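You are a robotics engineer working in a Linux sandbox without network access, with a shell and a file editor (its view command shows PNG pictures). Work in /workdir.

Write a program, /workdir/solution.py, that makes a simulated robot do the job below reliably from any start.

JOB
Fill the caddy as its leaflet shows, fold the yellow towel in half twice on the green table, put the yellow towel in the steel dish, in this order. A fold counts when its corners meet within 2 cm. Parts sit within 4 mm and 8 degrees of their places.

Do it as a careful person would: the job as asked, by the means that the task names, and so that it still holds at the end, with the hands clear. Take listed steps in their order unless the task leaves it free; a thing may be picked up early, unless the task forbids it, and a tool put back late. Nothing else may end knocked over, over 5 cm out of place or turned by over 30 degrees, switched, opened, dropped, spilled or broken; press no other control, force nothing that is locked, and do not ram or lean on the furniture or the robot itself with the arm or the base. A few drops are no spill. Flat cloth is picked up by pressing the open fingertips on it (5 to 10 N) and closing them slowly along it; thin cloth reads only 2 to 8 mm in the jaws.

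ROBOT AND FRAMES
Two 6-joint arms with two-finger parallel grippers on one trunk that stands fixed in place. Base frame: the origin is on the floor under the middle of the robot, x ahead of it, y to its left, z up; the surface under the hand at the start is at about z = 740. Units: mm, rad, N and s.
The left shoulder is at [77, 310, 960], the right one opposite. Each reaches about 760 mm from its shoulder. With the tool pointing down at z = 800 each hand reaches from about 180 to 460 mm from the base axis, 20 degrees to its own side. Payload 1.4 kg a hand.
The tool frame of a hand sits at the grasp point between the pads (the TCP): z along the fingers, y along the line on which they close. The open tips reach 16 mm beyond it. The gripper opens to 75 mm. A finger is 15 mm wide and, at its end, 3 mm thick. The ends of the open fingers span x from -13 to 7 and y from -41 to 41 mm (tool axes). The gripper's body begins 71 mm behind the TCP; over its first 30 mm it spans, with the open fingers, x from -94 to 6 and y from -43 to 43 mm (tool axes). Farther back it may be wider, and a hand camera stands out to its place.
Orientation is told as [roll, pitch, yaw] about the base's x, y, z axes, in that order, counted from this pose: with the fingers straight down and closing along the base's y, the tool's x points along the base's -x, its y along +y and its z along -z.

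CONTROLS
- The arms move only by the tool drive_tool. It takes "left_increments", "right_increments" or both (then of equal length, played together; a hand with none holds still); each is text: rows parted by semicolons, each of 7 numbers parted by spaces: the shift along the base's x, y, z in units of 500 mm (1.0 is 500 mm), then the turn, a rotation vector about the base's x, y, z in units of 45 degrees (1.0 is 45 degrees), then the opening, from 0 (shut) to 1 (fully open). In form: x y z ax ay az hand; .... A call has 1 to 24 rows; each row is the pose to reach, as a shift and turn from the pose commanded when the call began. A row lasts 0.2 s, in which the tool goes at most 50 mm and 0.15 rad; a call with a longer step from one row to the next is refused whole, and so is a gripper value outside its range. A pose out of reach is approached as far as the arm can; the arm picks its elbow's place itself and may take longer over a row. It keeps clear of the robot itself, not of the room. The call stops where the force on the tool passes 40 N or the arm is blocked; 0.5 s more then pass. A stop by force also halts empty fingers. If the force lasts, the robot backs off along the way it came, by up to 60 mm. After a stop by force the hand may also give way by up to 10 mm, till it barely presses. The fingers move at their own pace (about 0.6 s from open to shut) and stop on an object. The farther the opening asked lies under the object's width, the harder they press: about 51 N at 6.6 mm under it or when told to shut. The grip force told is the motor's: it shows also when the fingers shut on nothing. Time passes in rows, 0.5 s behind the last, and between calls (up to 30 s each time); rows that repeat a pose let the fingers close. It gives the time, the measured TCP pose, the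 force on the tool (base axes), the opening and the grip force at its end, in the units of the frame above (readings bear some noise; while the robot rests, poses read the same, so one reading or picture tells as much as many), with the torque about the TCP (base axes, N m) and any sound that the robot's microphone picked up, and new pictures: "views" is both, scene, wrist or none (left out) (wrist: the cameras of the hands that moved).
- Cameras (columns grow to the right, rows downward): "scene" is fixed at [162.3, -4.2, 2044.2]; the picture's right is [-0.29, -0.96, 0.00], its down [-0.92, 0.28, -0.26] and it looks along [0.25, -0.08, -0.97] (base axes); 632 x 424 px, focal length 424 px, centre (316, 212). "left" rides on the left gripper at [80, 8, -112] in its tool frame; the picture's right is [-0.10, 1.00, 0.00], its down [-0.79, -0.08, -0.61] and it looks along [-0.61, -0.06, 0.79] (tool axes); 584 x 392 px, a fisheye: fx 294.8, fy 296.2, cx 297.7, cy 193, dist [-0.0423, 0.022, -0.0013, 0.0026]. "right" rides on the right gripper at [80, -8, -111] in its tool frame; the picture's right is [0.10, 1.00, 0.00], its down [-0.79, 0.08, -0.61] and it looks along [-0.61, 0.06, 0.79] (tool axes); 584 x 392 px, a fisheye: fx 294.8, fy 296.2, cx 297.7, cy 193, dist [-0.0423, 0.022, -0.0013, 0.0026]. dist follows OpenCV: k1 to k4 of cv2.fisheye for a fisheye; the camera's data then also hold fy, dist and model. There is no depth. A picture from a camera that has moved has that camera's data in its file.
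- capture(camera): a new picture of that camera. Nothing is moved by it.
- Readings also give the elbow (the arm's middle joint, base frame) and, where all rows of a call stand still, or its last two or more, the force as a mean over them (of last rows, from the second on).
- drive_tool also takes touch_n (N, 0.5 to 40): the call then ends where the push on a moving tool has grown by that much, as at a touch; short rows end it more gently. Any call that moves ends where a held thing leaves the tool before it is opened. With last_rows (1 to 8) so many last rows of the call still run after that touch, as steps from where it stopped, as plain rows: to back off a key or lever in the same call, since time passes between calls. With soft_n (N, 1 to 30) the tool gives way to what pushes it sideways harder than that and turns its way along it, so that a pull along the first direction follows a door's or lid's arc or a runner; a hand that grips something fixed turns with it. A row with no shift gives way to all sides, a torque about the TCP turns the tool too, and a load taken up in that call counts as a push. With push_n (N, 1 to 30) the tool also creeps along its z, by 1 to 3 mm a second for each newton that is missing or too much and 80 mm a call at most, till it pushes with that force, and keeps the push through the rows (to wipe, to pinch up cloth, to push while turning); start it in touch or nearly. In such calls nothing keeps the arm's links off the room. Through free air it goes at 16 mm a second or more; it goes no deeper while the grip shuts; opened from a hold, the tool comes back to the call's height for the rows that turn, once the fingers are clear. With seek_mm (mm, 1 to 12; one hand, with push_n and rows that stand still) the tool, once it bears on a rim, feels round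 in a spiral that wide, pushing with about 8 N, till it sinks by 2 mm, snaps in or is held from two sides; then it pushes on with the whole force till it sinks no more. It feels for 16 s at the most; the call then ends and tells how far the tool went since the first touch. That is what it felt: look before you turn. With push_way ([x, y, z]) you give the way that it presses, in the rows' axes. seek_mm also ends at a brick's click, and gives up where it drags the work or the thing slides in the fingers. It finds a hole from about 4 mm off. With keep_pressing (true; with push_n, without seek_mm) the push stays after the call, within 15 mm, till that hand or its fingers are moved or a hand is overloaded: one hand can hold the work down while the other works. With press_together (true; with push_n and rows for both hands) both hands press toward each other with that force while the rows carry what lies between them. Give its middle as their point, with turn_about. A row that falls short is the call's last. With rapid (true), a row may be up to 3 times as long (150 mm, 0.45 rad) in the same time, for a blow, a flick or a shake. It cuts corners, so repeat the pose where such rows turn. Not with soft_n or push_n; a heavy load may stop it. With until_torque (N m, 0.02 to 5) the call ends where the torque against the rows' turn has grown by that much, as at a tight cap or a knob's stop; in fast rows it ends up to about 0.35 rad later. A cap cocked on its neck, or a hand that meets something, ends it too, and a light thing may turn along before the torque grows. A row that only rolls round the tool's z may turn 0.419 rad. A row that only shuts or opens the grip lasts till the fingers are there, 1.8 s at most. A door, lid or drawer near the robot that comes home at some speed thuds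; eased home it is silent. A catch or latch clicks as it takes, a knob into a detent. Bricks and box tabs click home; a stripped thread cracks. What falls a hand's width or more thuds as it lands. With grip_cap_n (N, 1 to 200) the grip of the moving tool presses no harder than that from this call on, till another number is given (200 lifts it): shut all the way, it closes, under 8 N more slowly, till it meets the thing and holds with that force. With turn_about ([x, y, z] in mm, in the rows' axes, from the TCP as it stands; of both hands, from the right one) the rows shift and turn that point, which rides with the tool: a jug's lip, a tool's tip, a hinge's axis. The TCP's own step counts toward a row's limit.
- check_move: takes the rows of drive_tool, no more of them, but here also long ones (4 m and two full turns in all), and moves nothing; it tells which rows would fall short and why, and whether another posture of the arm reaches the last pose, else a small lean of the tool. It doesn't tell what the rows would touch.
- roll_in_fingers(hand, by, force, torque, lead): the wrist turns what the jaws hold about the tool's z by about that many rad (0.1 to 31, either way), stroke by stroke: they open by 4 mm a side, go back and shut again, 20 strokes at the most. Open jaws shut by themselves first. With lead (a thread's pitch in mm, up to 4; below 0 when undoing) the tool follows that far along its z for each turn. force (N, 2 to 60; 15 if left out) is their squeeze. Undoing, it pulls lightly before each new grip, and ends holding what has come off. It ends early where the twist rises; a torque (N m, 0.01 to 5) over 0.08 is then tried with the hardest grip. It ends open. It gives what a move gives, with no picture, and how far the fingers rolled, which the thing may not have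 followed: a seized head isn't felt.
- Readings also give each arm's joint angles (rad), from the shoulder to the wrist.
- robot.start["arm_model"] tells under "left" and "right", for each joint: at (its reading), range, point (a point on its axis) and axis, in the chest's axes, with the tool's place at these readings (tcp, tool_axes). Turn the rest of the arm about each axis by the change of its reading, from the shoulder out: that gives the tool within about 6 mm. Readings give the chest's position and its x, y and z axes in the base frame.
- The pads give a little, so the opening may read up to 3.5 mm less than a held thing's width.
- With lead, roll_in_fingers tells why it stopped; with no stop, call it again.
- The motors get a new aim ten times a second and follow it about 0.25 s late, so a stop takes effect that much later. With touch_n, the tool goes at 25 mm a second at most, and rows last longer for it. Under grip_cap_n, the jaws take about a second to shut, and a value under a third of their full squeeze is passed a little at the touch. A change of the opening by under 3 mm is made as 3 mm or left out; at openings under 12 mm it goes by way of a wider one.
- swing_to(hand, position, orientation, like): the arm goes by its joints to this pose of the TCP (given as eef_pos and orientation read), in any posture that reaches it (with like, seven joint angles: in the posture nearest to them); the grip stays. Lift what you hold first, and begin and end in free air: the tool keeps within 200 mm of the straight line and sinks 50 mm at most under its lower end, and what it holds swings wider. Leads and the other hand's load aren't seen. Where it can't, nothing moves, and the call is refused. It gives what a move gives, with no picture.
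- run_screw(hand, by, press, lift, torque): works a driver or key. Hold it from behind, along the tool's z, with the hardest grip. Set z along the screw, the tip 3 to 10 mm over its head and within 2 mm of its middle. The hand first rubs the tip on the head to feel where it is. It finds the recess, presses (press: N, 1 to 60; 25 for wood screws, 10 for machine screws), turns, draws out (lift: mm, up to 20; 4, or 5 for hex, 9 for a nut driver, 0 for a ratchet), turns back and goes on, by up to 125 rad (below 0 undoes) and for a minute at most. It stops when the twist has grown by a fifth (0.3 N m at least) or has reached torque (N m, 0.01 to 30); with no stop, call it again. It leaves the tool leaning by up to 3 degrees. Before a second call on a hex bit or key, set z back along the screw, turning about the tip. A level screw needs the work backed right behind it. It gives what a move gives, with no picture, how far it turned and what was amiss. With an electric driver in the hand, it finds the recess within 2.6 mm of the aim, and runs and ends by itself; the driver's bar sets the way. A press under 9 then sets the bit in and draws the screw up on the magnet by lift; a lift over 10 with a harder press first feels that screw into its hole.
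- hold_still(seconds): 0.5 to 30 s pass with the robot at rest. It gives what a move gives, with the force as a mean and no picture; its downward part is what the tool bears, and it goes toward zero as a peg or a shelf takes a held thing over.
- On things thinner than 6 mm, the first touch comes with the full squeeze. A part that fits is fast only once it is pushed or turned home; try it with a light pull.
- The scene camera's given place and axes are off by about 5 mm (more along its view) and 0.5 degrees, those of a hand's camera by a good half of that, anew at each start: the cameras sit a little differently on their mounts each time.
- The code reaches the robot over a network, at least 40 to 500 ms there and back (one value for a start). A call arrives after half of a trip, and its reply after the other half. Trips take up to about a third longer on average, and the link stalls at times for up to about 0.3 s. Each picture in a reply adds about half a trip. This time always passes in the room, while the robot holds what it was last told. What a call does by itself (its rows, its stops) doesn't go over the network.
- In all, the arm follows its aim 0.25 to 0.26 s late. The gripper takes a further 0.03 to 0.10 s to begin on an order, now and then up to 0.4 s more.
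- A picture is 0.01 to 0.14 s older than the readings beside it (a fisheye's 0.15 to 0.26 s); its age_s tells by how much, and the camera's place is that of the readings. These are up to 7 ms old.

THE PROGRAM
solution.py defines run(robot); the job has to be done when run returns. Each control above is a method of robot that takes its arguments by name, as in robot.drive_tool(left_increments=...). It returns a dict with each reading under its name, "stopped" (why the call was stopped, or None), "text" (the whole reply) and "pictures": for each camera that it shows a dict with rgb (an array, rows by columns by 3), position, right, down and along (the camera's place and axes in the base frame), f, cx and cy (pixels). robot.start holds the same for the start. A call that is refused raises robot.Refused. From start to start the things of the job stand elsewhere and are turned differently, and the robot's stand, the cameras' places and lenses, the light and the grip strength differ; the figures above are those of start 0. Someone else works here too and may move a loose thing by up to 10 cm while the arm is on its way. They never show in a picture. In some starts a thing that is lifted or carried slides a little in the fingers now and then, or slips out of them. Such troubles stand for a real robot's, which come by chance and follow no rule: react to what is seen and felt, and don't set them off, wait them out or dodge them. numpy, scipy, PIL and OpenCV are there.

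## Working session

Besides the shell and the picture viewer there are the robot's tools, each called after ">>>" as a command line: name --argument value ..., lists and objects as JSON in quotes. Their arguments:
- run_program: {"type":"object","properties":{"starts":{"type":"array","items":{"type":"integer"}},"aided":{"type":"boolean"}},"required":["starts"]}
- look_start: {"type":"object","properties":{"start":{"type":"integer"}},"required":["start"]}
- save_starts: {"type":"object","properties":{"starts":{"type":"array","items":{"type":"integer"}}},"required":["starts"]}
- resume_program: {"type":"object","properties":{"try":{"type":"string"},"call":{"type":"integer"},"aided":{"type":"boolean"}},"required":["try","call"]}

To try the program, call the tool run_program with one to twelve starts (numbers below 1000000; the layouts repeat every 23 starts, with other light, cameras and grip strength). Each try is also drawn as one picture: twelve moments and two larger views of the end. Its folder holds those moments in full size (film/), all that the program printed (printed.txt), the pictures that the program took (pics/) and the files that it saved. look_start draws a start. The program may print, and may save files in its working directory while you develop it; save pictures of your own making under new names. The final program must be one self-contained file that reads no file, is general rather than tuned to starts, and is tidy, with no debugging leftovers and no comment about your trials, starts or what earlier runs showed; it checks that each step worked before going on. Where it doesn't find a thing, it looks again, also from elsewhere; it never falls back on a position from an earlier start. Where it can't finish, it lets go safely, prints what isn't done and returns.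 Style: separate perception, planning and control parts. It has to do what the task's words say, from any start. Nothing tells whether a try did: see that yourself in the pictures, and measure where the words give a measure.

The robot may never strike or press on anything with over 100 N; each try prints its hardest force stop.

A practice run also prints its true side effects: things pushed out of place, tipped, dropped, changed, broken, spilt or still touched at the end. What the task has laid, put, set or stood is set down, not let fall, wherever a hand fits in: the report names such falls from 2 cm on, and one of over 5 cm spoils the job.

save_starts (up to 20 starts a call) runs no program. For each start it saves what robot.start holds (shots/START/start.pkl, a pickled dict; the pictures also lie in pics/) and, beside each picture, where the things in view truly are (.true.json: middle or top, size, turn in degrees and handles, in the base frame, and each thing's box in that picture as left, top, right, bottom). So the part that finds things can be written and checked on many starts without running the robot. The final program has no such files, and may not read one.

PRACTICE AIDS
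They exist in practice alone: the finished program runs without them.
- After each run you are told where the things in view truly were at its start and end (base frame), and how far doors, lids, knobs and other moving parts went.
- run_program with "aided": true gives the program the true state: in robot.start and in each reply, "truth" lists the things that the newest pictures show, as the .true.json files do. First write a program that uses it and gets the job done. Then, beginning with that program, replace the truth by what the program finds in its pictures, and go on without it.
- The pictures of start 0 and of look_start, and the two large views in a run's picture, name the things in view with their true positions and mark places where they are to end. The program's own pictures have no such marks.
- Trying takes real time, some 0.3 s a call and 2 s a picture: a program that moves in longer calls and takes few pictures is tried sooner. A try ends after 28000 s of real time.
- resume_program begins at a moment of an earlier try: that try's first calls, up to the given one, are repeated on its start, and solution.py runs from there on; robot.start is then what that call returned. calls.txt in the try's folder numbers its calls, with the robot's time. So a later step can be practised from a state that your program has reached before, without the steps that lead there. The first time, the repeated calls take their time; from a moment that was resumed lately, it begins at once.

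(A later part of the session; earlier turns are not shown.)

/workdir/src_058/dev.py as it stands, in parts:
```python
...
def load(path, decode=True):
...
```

>>> resume_program --try "022_start54" --call 333 --aided true

```text
start 54: the program ran to its end; ended at 633 s after 34 calls; force stops 0; side effects: none; picture: runs/060_start54/film.png
truly, at the start (base frame, mm): wooden caddy middle [250.0, 231.0, 752.0], turned -95.0 degrees; lather bowl middle [384.0, 204.0, 761.0], turned -94.0 degrees; lather brush middle [252.0, 383.0, 785.0], turned -72.0 degrees; wax stick middle [560.0, 437.0, 768.0], turned -12.0 degrees; aftershave flask middle [431.0, 91.0, 785.0], turned -108.0 degrees; talc shaker middle [447.0, 218.0, 777.0], turned -97.0 degrees; beard oil middle [537.0, 152.0, 772.0], turned -37.0 degrees; soap cake middle [513.0, 29.0, 753.0], turned 155.0 degrees; bowl lid middle [487.0, 307.0, 753.0], turned 87.0 degrees; yellow towel middle [402.0, -67.0, 758.0], its own corners [[403.0, 20.0, 743.0], [307.0, -121.0, 749.0], [417.0, -231.0, 743.0], [489.0, -41.0, 743.0]], 35% lying open; green table top [510.0, -100.0, 740.0], turned -90.0 degrees; steel dish top [345.0, -485.0, 744.0], turned -90.0 degrees; caddy leaflet middle [725.0, 228.0, 873.0], turned -95.0 degrees; steel dish middle [345.0, -485.0, 755.0], turned -90.0 degrees
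truly, at the end (base frame, mm): wooden caddy middle [280.0, 257.0, 752.0], turned -90.0 degrees; lather bowl middle [267.0, 324.0, 768.0], turned -72.0 degrees; lather brush middle [301.0, 261.0, 792.0], turned -166.0 degrees; wax stick middle [251.0, 262.0, 775.0], turned -70.0 degrees; aftershave flask middle [299.0, 214.0, 792.0], turned -115.0 degrees; talc shaker middle [265.0, 170.0, 784.0], turned -118.0 degrees; beard oil middle [247.0, 217.0, 779.0], turned -90.0 degrees; bowl lid middle [268.0, 323.0, 796.0], turned 91.0 degrees; yellow towel middle [406.0, -116.0, 752.0], its own corners [[302.0, -162.0, 767.0], [313.0, -180.0, 752.0], [324.0, -187.0, 748.0], [309.0, -183.0, 743.0]], 28% lying open; green table top [510.0, -100.0, 740.0], turned -90.0 degrees; steel dish middle [345.0, -485.0, 755.0], turned -90.0 degrees
f2 367 four 3210[309,-183,743] [15,-4,5] [4,3,9] [-7,21,24] max 33
```

```bash
cd /workdir; cat runs/060_start54/dbg.txt; cat src/h_caddy.py
```

```text
336 sight right (array([-0.3, -1.9,  3.2]), 1.4)
341 pinch right 48.0 11.0 tilt 9.7 width 8.5
341 held pairs [325,78,758][6,-8,29] [309,-176,743][15,-4,6]  tips [352.  59. 762.]
345 edge left [ 0.  -3.3  0. ]
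348 scoop left 2.6
348 shut pairs [320,72,763][27,-27,23] [309,-176,743][15,-4,6]  tips [351.  56. 758.] [472.  53. 752.]
351 staying [ 309.  -196.5  740. ] (array([-6.6, 14.7,  3.2]), 1.8387275436140003)
351 top pairs [322,-6,868][27,-22,27] [309,-176,743][15,-4,6]  tips [353. -20. 866.] [473. -19. 866.]
354 near four 3201[309,-179,743] [15,-4,6] [1,93,95] [28,64,113] max 98  tips [341. -98. 833.] [461. -95. 836.]
359 laid four 3201[309,-179,743] [15,-4,6] [-1,45,30] [26,13,39] max 52  tips [ 338. -145.  763.]
363 out four 3210[309,-183,743] [15,-4,5] [4,3,9] [-7,21,24] max 33  tips
367 rect four 3210[309,-183,743] [15,-4,5] [4,3,9] [-7,21,24] max 33 [ 401.5 -115.   743. ] -0.01 [207.9 145.2] 4
367 == four 3210[309,-183,743] [15,-4,5] [4,3,9] [-7,21,24] max 33
367 saved f2
from g_moves import *  # build: drop

# ======================================================================================
# Control: filling the caddy
# ======================================================================================
HOVER = 12.0


def rocked(hand, pivot, heights, angles):
    """Poses that lift the hand by these heights while it rocks round a point by these angles.

    The rocking keeps every joint sliding, so that friction does not hold the hand off its line.
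    """
    about = Pose(pivot, np.eye(3))
    return [Pose(pivot + height * UP, rot(angle * heading(1.3 * k))) @ about.inverse() @ hand
            for k, (height, angle) in enumerate(zip(heights, angles))]


class CaddyWork:
    """Puts the parts into the caddy one by one, watching each from the pick to its seat."""

    def __init__(self, operator):
        self.operator, self.rig, self.scene, self.space = operator, operator.rig, operator.scene, operator.space
        self.planner = TransferPlanner(self.space)

    def foot(self, side):
        return (self.rig.hand(side) @ self.operator.loads[side].grip).p

    def holds(self, side, name):
        return abs(self.rig.arms[side].width - grip_width(name) + 2.0) < (9.0 if name == "brush" else 5.0)

    def locate(self, name, surveys):
        """Look for a part that is not where it was: round its last place first, then all over the table."""
        scene, last = self.scene, self.scene.things.get(name)
        if last is not None:
            points = last.pose.p + Grid((-90.0, -90.0), (90.0, 90.0), 90.0).points(0.0).reshape(-1, 3)
            views = []
            for side in sorted(SIDES, key=lambda side: np.linalg.norm(self.rig.kinematics[side].base - last.pose.p)):
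                try:
                    self.operator.park(other(side))
                    views.append(self.operator.view(side, points, (260.0, 330.0)))
                except Trouble:
                    continue
                if scene.find_part(name, views, scene.free_feet(views, last.pose.p, 170.0)):
                    return
        for _ in range(surveys):
            self.operator.survey()
            if name not in scene.lost:
                return

    def pick(self, side, name, stop):
        rig, scene, planned = self.rig, self.scene, self.scene.things[name]
        self.operator.park(other(side))
        self.operator.go(side, stop.above, stop.opening)
        view = self.operator.look(side)
        part, share = fit_part([view], scene.things[name], on_level(4.0, 1.0, 0.005), scene.hidden(name, "towel"))
        note('sight', name, share, part.pose.p, planned.pose.p, view.shows_caddy)
        if share < 0.4:
            scene.lost.add(name)
            raise Trouble(f"the {name} is not where it was")
        scene.things[name] = part
        above, goal = (view.slack @ pose.shifted(part.pose.p - planned.pose.p) for pose in (stop.above, stop.pose))
        if np.linalg.norm(part.pose.p - planned.pose.p) > 8.0 or scene.lost or self.space.clearance(
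                side, view.slack.inverse() @ goal, stop.opening, ignore=(name, "towel", "bowl", "arm")) < 0.5:
            raise Trouble(f"things have been moved near the {name}")
        if np.linalg.norm((above.p - rig.hand(side).p)[:2]) > 3.0:
            rig.move(side, above)
        steps = straight(above, goal, 14.0)
        rig.play(side, steps[:-1] + rocked(goal, goal.p, np.linspace(4.0, 0.0, 7), np.linspace(0.03, 0.0, 7)))
        miss = goal.twist_to(rig.hand(side))[:3]
        if np.linalg.norm(miss) > 5.0:
            scene.lost.add(name)
            raise Trouble(f"the fingers have not got round the {name}")
        rig.drive({}, {side: [grip_width(name) + 3.0, grip_width(name) - 3.0, 0.0, 0.0]})
        note('gripped', name, rig.arms[side].width, miss)
        if not self.holds(side, name):
            rig.grip({side: stop.opening}, 2)
            scene.lost.add(name)
            raise Trouble(f"the fingers have missed the {name}")
        grip = rig.hand(side).inverse() @ view.slack @ scene.things.pop(name).pose
        self.operator.loads[side] = Load(name, grip.shifted((0.0, -grip.to_world(GRIPS[name][1] * UP)[1], 0.0)))
        self.measure_grip(side, self.operator.look(side), 0.3)

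    def measure_grip(self, side, view, slide=0.6):
        """Measure how the part sits in the fingers, in which it may have slid."""
        load = self.operator.loads[side]
        part = load.solid(view.tool)
        lever = np.eye(6)
        lever[:3, 3:] = -skew(part.pose.p - view.tool.to_world((0.0, 0.0, 8.0)))
        axes = np.kron(np.eye(2), np.column_stack([np.cross(view.tool.R[:, 1], UP), view.tool.R[:, 1], UP]))
        fits = []
        for scale, handicap in ((1.0, 0.0), (3.0, 0.06), (8.0, 0.1)):
            spread = np.diag(np.square([1.2 * scale, 0.8, slide * scale, 0.008, 0.018 * scale, 1e-4]))
            fitted, share = fit_part([view], part, lever @ axes @ spread @ axes.T @ lever.T, hidden_by([]),
                                     (3.0 * scale, 1.5 * scale + 2.0, 3.0, 2.0))
            note('  grip', scale, share, axes.T @ part.pose.twist_to(fitted.pose) * [1, 1, 1, 57, 57, 57], view.shows_caddy)
            fits.append((share - handicap, fitted))
            if share > 0.8 and scale == 1.0:
                break
        share, fitted = max(fits, key=lambda fit: fit[0])
        if share > 0.3:
            load.grip = view.tool.inverse() @ fitted.pose

    def upright(self, side, foot):
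        """The hand's pose, turned as it is now, that holds its part upright with the foot at this point."""
        grip = self.operator.loads[side].grip
        part = self.rig.hand(side) @ grip
        return Pose(foot, rot(np.cross(part.R[:, 2], UP)) @ part.R) @ grip.inverse()

    def check_load(self, side):
        """Make sure that the part is still in the fingers."""
        load = self.operator.loads[side]
        if not self.holds(side, load.name):
            self.scene.things[load.name] = Solid.standing(load.shape, self.foot(side))
            self.scene.lost.add(load.name)
            self.operator.loads[side] = None
            raise Trouble(f"the {load.name} has slipped out of the fingers")

    def enter(self, side, name, mouth, depth, offset):
        """Lower the part by sight through the mouth of its seat and `depth` farther; tells whether it went in."""
        rig = self.rig
        view = self.operator.look(side, expect_caddy=True)
        self.check_load(side)
        self.measure_grip(side, view)
        middle = view.slack.to_world(at_height(self.scene.seat(name).p, mouth)) + offset
        note('hover', name, self.foot(side) - middle, view.shows_caddy)
        if view.shows_caddy is False:
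            self.scene.lost.add("caddy")
        if view.shows_caddy is False or np.linalg.norm((self.foot(side) - middle)[:2]) > 14.0:
            raise Trouble(f"the {name} is not over its seat")
        goal = self.upright(side, middle)
        heights = [HOVER - 2.0, 7.0, *np.linspace(5.0, -3.0, 14), -4.5, -6.0, -min(depth, 7.0) - 1.0]
        rig.play(side, rocked(goal, middle, heights, [0.02, *np.linspace(0.045, 0.0, 16), 0.0, 0.0]))
        self.scene.calibration.loosen_caddy(1.0)
        sunk = middle[2] - self.foot(side)[2]
        note('enter', name, self.foot(side) - middle, rig.arms[side].force)
        if depth > 7.0 and sunk > 3.0:
            heights = np.linspace(-8.0, -depth - (name != "soap"), 4 + int(depth / 8))
            rig.play(side, rocked(goal, middle, [*heights, heights[-1]], np.linspace(0.02, 0.0, len(heights) + 1)))
            sunk = middle[2] - self.foot(side)[2]
            note('down', name, self.foot(side) - middle, rig.arms[side].force)
        if sunk > depth - (2.5 if depth < 7.0 else 5.0):
            return True
        rig.play(side, rocked(goal, middle, np.linspace(-sunk, HOVER, 7), np.linspace(0.02, 0.0, 7)))
        return False

    def release(self, side, stop, place):
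        """Open the fingers with the arm at ease, go up, and see that the part is at its place."""
        rig, scene, name = self.rig, self.scene, self.operator.loads[side].name
        hand = rig.hand(side)
        rig.play(side, [hand] * 3, [stop.opening])
        if stop.shortfall:
            # The soap has left the fingers; narrowed, they cannot take the bowl along from within.
            rig.grip({side: stop.opening - 12.0}, 2)
        self.operator.loads[side] = None
        scene.things[name] = Solid(SHAPES[name], place)
        above = hand.shifted(stop.above.p - stop.pose.p)
        rig.play(side, straight(hand, above, 12.0) + [above])
        return self.operator.look(side)

    def check_seat(self, name, view, again=True):
        """Whether the view shows the part in its seat; if not, the scene takes it as loose."""
        scene, seated = self.scene, Solid(SHAPES[name], self.scene.seat(name))
        if name == "soap" and scene.shows_soap_in_bowl(view):
            return True
        hidden = scene.hidden(name, "towel", *(("bowl",) if name == "lid" else ()))
        tight = fit_part([view], seated, on_level(1.0, 1.0, 0.02), hidden, (4.0, 2.5, 2.0))
        loose = fit_part([view], seated, on_level(5.0, 8.0, 0.1), hidden, (16.0, 8.0, 4.0, 2.5, 2.0))
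        part, share = loose if loose[1] > tight[1] + 0.15 else tight
        miss = np.subtract(*(solid.pose.to_world(solid.shape.height / 2 * UP) for solid in (part, seated)))
        note('seated', name, tight[1], loose[1], miss, tilt_of(part.pose) * 57, view.shows_caddy)
        if share > 0.35 and math.hypot(*miss[:2], max(miss[2], 0.0)) < 3.5 and tilt_of(part.pose) < 0.1:
            return True
        if again:
            points = seated.pose.to_world([(x, y, 20.0) for x in (-50.0, 50.0) for y in (-50.0, 50.0)])
            return self.check_seat(name, self.operator.view(view.side, points, (220.0, 270.0), expect_caddy=True), False)
        del scene.seated[name]
        scene.things[name] = part
        if share <= 0.35:
            scene.lost.add(name)
        return False

    def put(self, side, name):
        scene, load = self.scene, self.operator.loads[side]
        stop = self.planner.place(side, name, load.grip)
        if stop is None:
            self.set_down(side, name)
            raise Trouble(f"the {name} has to be taken anew")
        seat = scene.seat(name).p[2] + stop.shortfall
        mouth = CADDY_TOP if SEATS[name][0] == name else scene.seat("bowl").p[2] + SHAPES["bowl"].height
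        lift = 25.0 if self.foot(side)[2] < CADDY_TOP + 5.0 else 0.0
        note('place', name, stop.shortfall, stop.opening, stop.merit)
        try:
            self.operator.go(side, stop.pose.shifted((mouth + HOVER - seat) * UP), lift=lift)
        finally:
            self.check_load(side)
        offsets = [np.zeros(3)] * 2 + [1.8 * heading(k * math.pi / 2) for k in (0, 2, 1, 3)]
        if not any(self.enter(side, name, mouth, mouth - seat, offset) for offset in offsets):
            self.set_down(side, name)
            raise Trouble(f"the {name} does not go into its seat")
        scene.seated[name] = seat_in_caddy(name)
        if not self.check_seat(name, self.release(side, stop, scene.seat(name))):
            raise Trouble(f"the {name} does not sit in its seat")

    def set_down(self, side, name):
        """Stand the part on a free spot of the table."""
        load = self.operator.loads[side]
        stop = self.planner.set_down(side, name, load.grip)
        if stop is None:
            raise Trouble(f"there is no place for the {name}")
        self.operator.go(side, stop.pose.shifted(HOVER * UP), lift=20.0 if self.foot(side)[2] < CADDY_TOP else 0.0)
        self.check_load(side)
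        view = self.operator.look(side)
        self.measure_grip(side, view)
        spot = view.slack.to_world((stop.pose @ load.grip).p)
        spot[2] = view.slack.to_world(at_height(spot, TABLE_Z))[2]
        goal = self.upright(side, spot)
        self.rig.play(side, rocked(goal, spot, np.linspace(HOVER - 3.0, -2.0, 8), np.linspace(0.02, 0.0, 8)))
        self.release(side, stop, Pose(at_height(self.foot(side), TABLE_Z), np.eye(3)))

    def pull_caddy(self, side, hand, shift):
        """Take the empty caddy by the wall at its end and slide it along the table."""
        rig, calibration = self.rig, self.scene.calibration
        planned = calibration.caddy
        self.operator.park(other(side))
        self.operator.go(side, hand.shifted(30.0 * UP), 42.0)
        view = self.operator.look(side, expect_caddy=True)
        hand = view.slack @ calibration.caddy @ planned.inverse() @ hand
        if np.linalg.norm((hand.p - rig.hand(side).p)[:2]) > 12.0:
            raise Trouble("the caddy has been moved")
        rig.play(side, rocked(hand, hand.p, np.linspace(26.0, 0.0, 9), np.linspace(0.03, 0.0, 9)))
        rig.grip({side: 0.0}, 4)
        start = rig.hand(side).p
        note('pull', shift, rig.arms[side].width, hand.twist_to(rig.hand(side))[:3])
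        if 14.0 < rig.arms[side].width < 27.0:
            rig.move(side, hand.shifted(shift + 1.5 * UP), step=6.0, rest=2)
            calibration.state[calibration.CADDY][:2] += (rig.hand(side).p - start)[:2]
        calibration.loosen_caddy(6.0)
        rig.play(side, [rig.hand(side)] * 3, [42.0])
        self.operator.rise(side, 50.0)
        self.operator.look(side, expect_caddy=True)
        note('pulled', calibration.state[calibration.CADDY])

    def make_room(self):
        """Slide the caddy out from under the robot's plate, if its holes lie too near that."""
        for _ in range(3):
            pull = self.planner.caddy_pull()
            if pull is None:
                return
            try:
                self.pull_caddy(*pull)
            except Trouble as trouble:
                print(f"Trying again: {trouble}.")

    def push_caddy(self, side, first, last):
        """Slide the filled caddy along the table with the open fingers, and find it at its new place."""
        rig, calibration = self.rig, self.scene.calibration
        planned = calibration.caddy
        self.operator.park(other(side))
        self.operator.go(side, first.shifted(50.0 * UP), FULL_OPENING, ignore=("towel",))
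        view = self.operator.look(side, expect_caddy=True)
        note('push', side, first.p, last.p, view.shows_caddy, calibration.caddy.p - planned.p)
        if np.linalg.norm(calibration.caddy.p - planned.p) > 8.0:
            raise Trouble("the caddy has been moved")
        rig.move(side, first, step=15.0)
        way = unit(last.p - first.p)
        rig.move(side, first.shifted(16.0 * way), step=6.0, rest=0)
        rig.move(side, last, step=11.0)
        rig.settle({side: last}, 4.0, 2)
        hand = rig.hand(side)
        moved = hand @ first.shifted(12.0 * way).inverse() @ planned
        calibration.state[calibration.CADDY] = (*moved.p[:2], bearing(moved.R[:, 0]))
        calibration.loosen_caddy(8.0)
        self.scene.follow_caddy()
        back = hand.shifted(-14.0 * way)
        rig.move(side, back, back.shifted(50.0 * UP), step=12.0)
        self.scene.lost.add("caddy")
        self.find_lost()
        note('pushed', moved.p, calibration.state[calibration.CADDY])

    def slide_to(self, y):
        """Slide the filled caddy sideways till its middle is at this y; tells whether it got there."""
        for _ in range(5):
            if abs(self.scene.calibration.caddy.p[1] - y) < 15.0:
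                return True
            push = self.planner.caddy_push(y)
            if push is None:
                break
            try:
                self.push_caddy(*push)
            except Trouble as trouble:
                print(f"Trying again: {trouble}.")
        return False

    def find_lost(self, wanted=None):
        """Look for the things that have gone from their places, and for the wanted part hardest."""
        if "caddy" in self.scene.lost:
            self.scene.lost.discard("caddy")
            side = next((side for side in SIDES if self.operator.loads[side]), "left")
            points = self.scene.calibration.caddy.to_world([(x, y, 0.0) for x in (-130, 0, 130) for y in (-80, 80)])
            self.operator.park(other(side))
            self.operator.view(side, points, (300.0, 350.0), expect_caddy=True)
        if any(self.operator.loads.values()):
            return
        if wanted is not None and wanted not in self.scene.things:
            self.scene.lost.add(wanted)
        for name in sorted(self.scene.lost):
            if name in self.scene.lost:
                self.locate(name, 2 if name == wanted else 1)
        missing, self.scene.lost = self.scene.lost, set()
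        if wanted in missing:
            raise Trouble(f"the {wanted} cannot be found")

    def install(self, name):
        """Bring the part into its seat; tells whether that worked."""
        failed = []
        for _ in range(7):
            side = next((side for side in SIDES if self.operator.loads[side]), None)
            try:
                self.find_lost(name)
                if side is None:
                    transfer = self.planner.transfer(name, failed)
                    if transfer is None:
                        self.scene.lost.add(name)
                        raise Trouble(f"no hand can take the {name}")
                    side = transfer.side
                    note('==', name, side, round(math.degrees(math.acos(-transfer.pick.pose.R[2, 2]))), self.rig.reply['t'])
                    self.pick(side, name, transfer.pick)
                self.put(side, name)
                return True
            except Trouble as trouble:
                note('TROUBLE', trouble)
                print(f"Trying again: {trouble}.")
                if side is not None:
                    failed.append(side)
                    self.operator.rise(side, 40.0)
        return False

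    def fill(self):
        self.make_room()
        return all(self.install(name) for name in SEATS)
```

```bash
cd /workdir; cat w/pics.py | head -20; ls runs/060_start54/pics runs/059_start54/pics | tr '\n' ' '
```

```text
import sys,glob; sys.path.insert(0,'/workdir/src'); sys.path.insert(0,'/workdir/w')
import dev,cv2; from mont import mont
# usage: pics.py run[,run..] from to [cols] [scale] [cams]
runs=sys.argv[1].split(','); a,b=int(sys.argv[2]),int(sys.argv[3]); cols=int(sys.argv[4]) if len(sys.argv)>4 else 4; sc=float(sys.argv[5]) if len(sys.argv)>5 else .75
cams=sys.argv[6] if len(sys.argv)>6 else 'slr'
ims=[];lab=[]
for run in runs:
  for n,name,kw,r in dev.load(f'/workdir/runs/{run}/log.pkl',False):
    if a<=n<=b:
        for c,p in r['pictures'].items():
            if c[0] in cams: ims.append(cv2.imdecode(p['rgb'],1)[...,::-1].copy()); lab.append(f'{run[-7:]} {n}{c[0]}')
mont(ims,cols,'/workdir/w/a.png',scale=sc,labels=lab); print(len(ims))
runs/059_start54/pics: 379_right.json 379_right.png 382_right.json 382_right.png 392_left.json 392_left.png 400_right.json 400_right.png 403_right.json 403_right.png 409_right.json 409_right.png 414_right.json 414_right.png 418_right.json 418_right.png 422_right.json 422_right.png 425_right.json 425_right.png 428_right.json 428_right.png 436_right.json 436_right.png 439_right.json 439_right.png 442_right.json 442_right.png 445_right.json 445_right.png 451_right.json 451_right.png 455_right.json 455_right.png 459_right.json 459_right.png  runs/060_start54/pics: 379_right.json 379_right.png 382_right.json 382_right.png 391_left.json 391_left.png 398_right.json 398_right.png 401_right.json 401_right.png 406_right.json 406_right.png 410_right.json 410_right.png 414_right.json 414_right.png 
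```

```bash
cd /workdir; python w/pics.py 059_start54,060_start54 350 366 4 .72 r
```

```text
8
```

View /workdir/w/a.png

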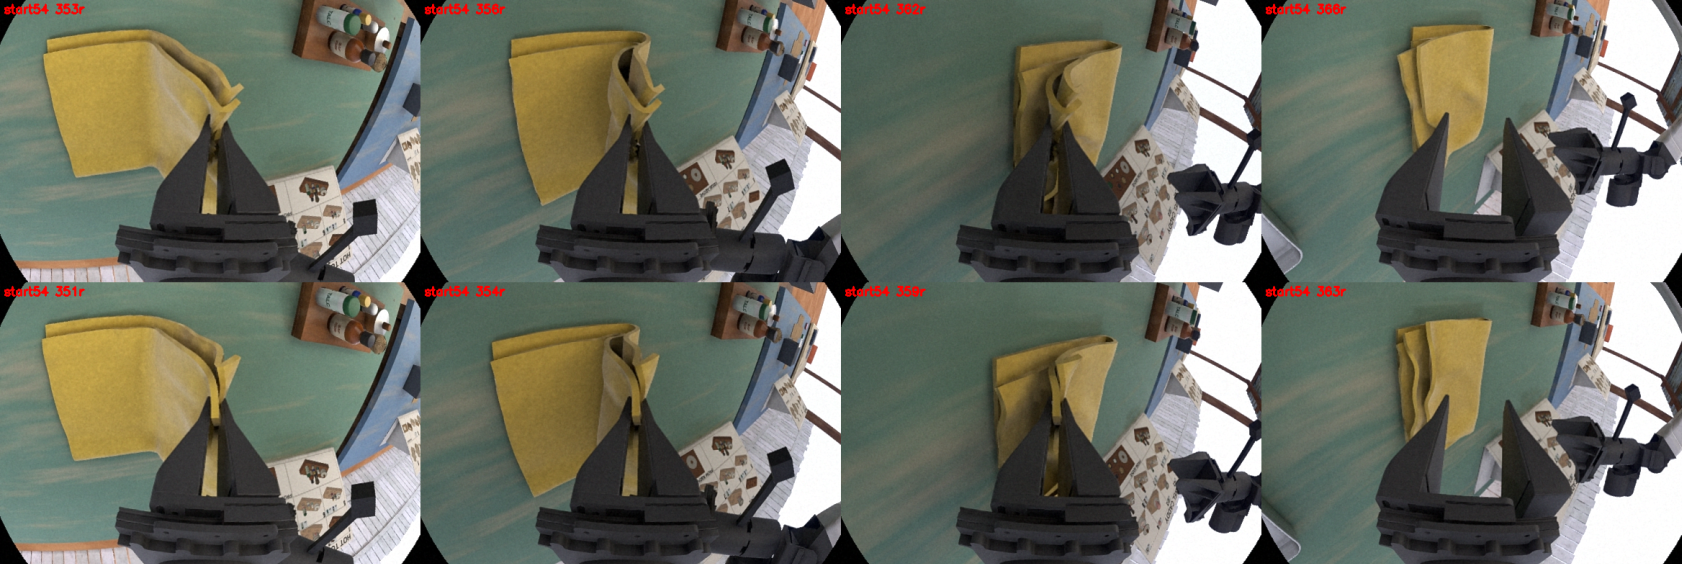

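```bash
cd /workdir; cat src/dev.py; cat w/ev.py; cat > w/jumps.py <<'EOF'
import sys,glob; sys.path.insert(0,'/workdir/src'); import dev,numpy as np
for f in sorted(glob.glob('/workdir/runs/0*/log.pkl')):
    k=int(f.split('/')[3][:3])
    if k not in (15,16,17,18,19,22): continue
    last={}; out=[]
    for n,name,kw,r in dev.load(f,False):
        for t in r.get('truth') or []:
            c=t.get('centre',t.get('top'))
            if c is None: continue
            key=t['name']+('T' if 'centre' not in t else ''); c=np.array(c[:2],float)
            if key in last and np.linalg.norm(c-last[key][1])>25 and (key.startswith(('steel','caddy l','wooden')) or (key.startswith('yellow') and not any(o.startswith('yellow') for o in out))): out.append(f"{key[:6]}@{last[key][0]}-{n}:{int(np.linalg.norm(c-last[key][1]))}")
            last[key]=(n,c)
    print(f.split('/')[3],n,*out[:6])
EOF
timeout 550 python w/jumps.py
```

```text
"""Development-only helpers (recording)."""
import pickle, cv2, numpy as np, time
class Recorder:
    def __init__(self, robot):
        self._r = robot; self.Refused = robot.Refused; self.start = robot.start; self.n = 0
        self.f = open('log.pkl', 'wb'); self._save('start', {}, robot.start); self.last = robot.start; self.truth = {}
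        self._truth(robot.start); REC[0] = self
    def _truth(self, r):
        t = r.get('truth')
        if t:
            for th in (t['things'] if isinstance(t, dict) else t):
                self.truth[th['name']] = dict(th, call=self.n)
    def _save(self, name, kw, r):
        r = dict(r); r['pictures'] = {c: dict(p, rgb=cv2.imencode('.png', p['rgb'])[1]) for c, p in r.get('pictures', {}).items()}
        pickle.dump((self.n, name, kw, r), self.f); self.f.flush()
    def __getattr__(self, name):
        fn = getattr(self._r, name)
        def call(**kw):
            self.n += 1
            r = fn(**kw); self._save(name, kw, r); self._truth(r); self.last = r
            return r
        return call
def load(path, decode=True):
    out = []
    with open(path, 'rb') as f:
        while True:
            try: n, name, kw, r = pickle.load(f)
            except (EOFError, pickle.UnpicklingError): break
            if decode:
                for p in r['pictures'].values(): p['rgb'] = cv2.imdecode(p['rgb'], 1)
            out.append((n, name, kw, r))
    return out
REC=[None]
def note(*a):
    np.set_printoptions(precision=1,suppress=True,linewidth=170)
    with open('dbg.txt','a') as f: print(REC[0].n if REC[0] else '',*[round(float(x),2) if isinstance(x,(float,np.floating)) else x for x in a],file=f)
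"""events: true moves of things between captures"""
import sys,glob; sys.path.insert(0,'/workdir/src'); import dev,numpy as np
for run in sorted(glob.glob(f'/workdir/runs/{sys.argv[1]}')):
    print(run[14:]); last={}; th=float(sys.argv[2]) if len(sys.argv)>2 else 8; only=sys.argv[3].split(',') if len(sys.argv)>3 else None
    for n,name,kw,r in dev.load(run+'/log.pkl',False):
        if r.get('stopped'): print('  ',n,'STOP',r['stopped'][:70])
        for t in r.get('truth',[]) or []:
            if 'centre' not in t or (only and not any(o in t['name'] for o in only)): continue
            c=np.array(t['centre']); k=t['name']
            if k in last and np.linalg.norm(c-last[k][1])>th: print('  ',last[k][0],'->',n,k,last[k][1].astype(int),c.astype(int),'tilt',t.get('tilt')); last[k]=(n,c)
            last[k]=(n,last[k][1] if k in last else c)
015_start0 275
015_start12 226
015_start5 285
015_start8 283
016_start0 206
016_start12 125
016_start14 242 wooden@20-21:34
016_start16 194
016_start17 223
016_start20 128
016_start3 262
016_start5 141
016_start7 129
016_start9 306 wooden@20-21:34
017_start9 167
018_start0 262 wooden@133-134:87 yellow@158-159:72
018_start1 296 wooden@133-134:59 yellow@150-151:113
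018_start10 289 yellow@146-147:89
018_start2 175 yellow@147-148:138
018_start21 240 wooden@127-128:96 yellow@175-176:100
018_start3 122
018_start4 328 wooden@132-133:51 yellow@180-181:189
018_start5 283 wooden@146-147:164 yellow@172-173:104
018_start6 253
018_start7 195 wooden@138-139:204 yellow@187-188:217
018_start8 265 yellow@186-187:106
018_start9 306 wooden@20-21:35 wooden@132-133:48 yellow@162-163:93
019_start34 177 yellow@160-161:75
019_start35 352 wooden@128-129:108 yellow@147-148:132
019_start36 375 wooden@131-132:50 yellow@149-150:63
019_start37 315 wooden@20-21:60
019_start38 234
019_start39 231 yellow@159-160:64
019_start40 290 wooden@134-135:228 yellow@154-155:97
019_start41 141 yellow@134-135:77
019_start42 298
019_start43 359 wooden@121-122:100 yellow@139-140:98
019_start44 270 wooden@118-119:96 yellow@138-139:85
019_start45 420 wooden@148-149:53 yellow@167-168:58
022_start46 357 wooden@173-174:91 yellow@195-196:82
022_start47 383 wooden@163-164:62 yellow@185-186:98
022_start48 440 yellow@236-237:99
022_start49 502 wooden@184-185:78 yellow@207-208:92
022_start50 414 wooden@170-171:54 yellow@192-193:121
022_start51 387 wooden@223-224:167 yellow@266-267:62
022_start52 398 yellow@192-193:101
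022_start53 359 wooden@166-167:207 yellow@186-187:109
022_start54 398 wooden@26-27:27 yellow@195-196:108
022_start55 427 wooden@36-37:29 wooden@193-194:64 yellow@216-217:92
022_start56 383 yellow@194-195:80
022_start57 379 yellow@207-208:76
```

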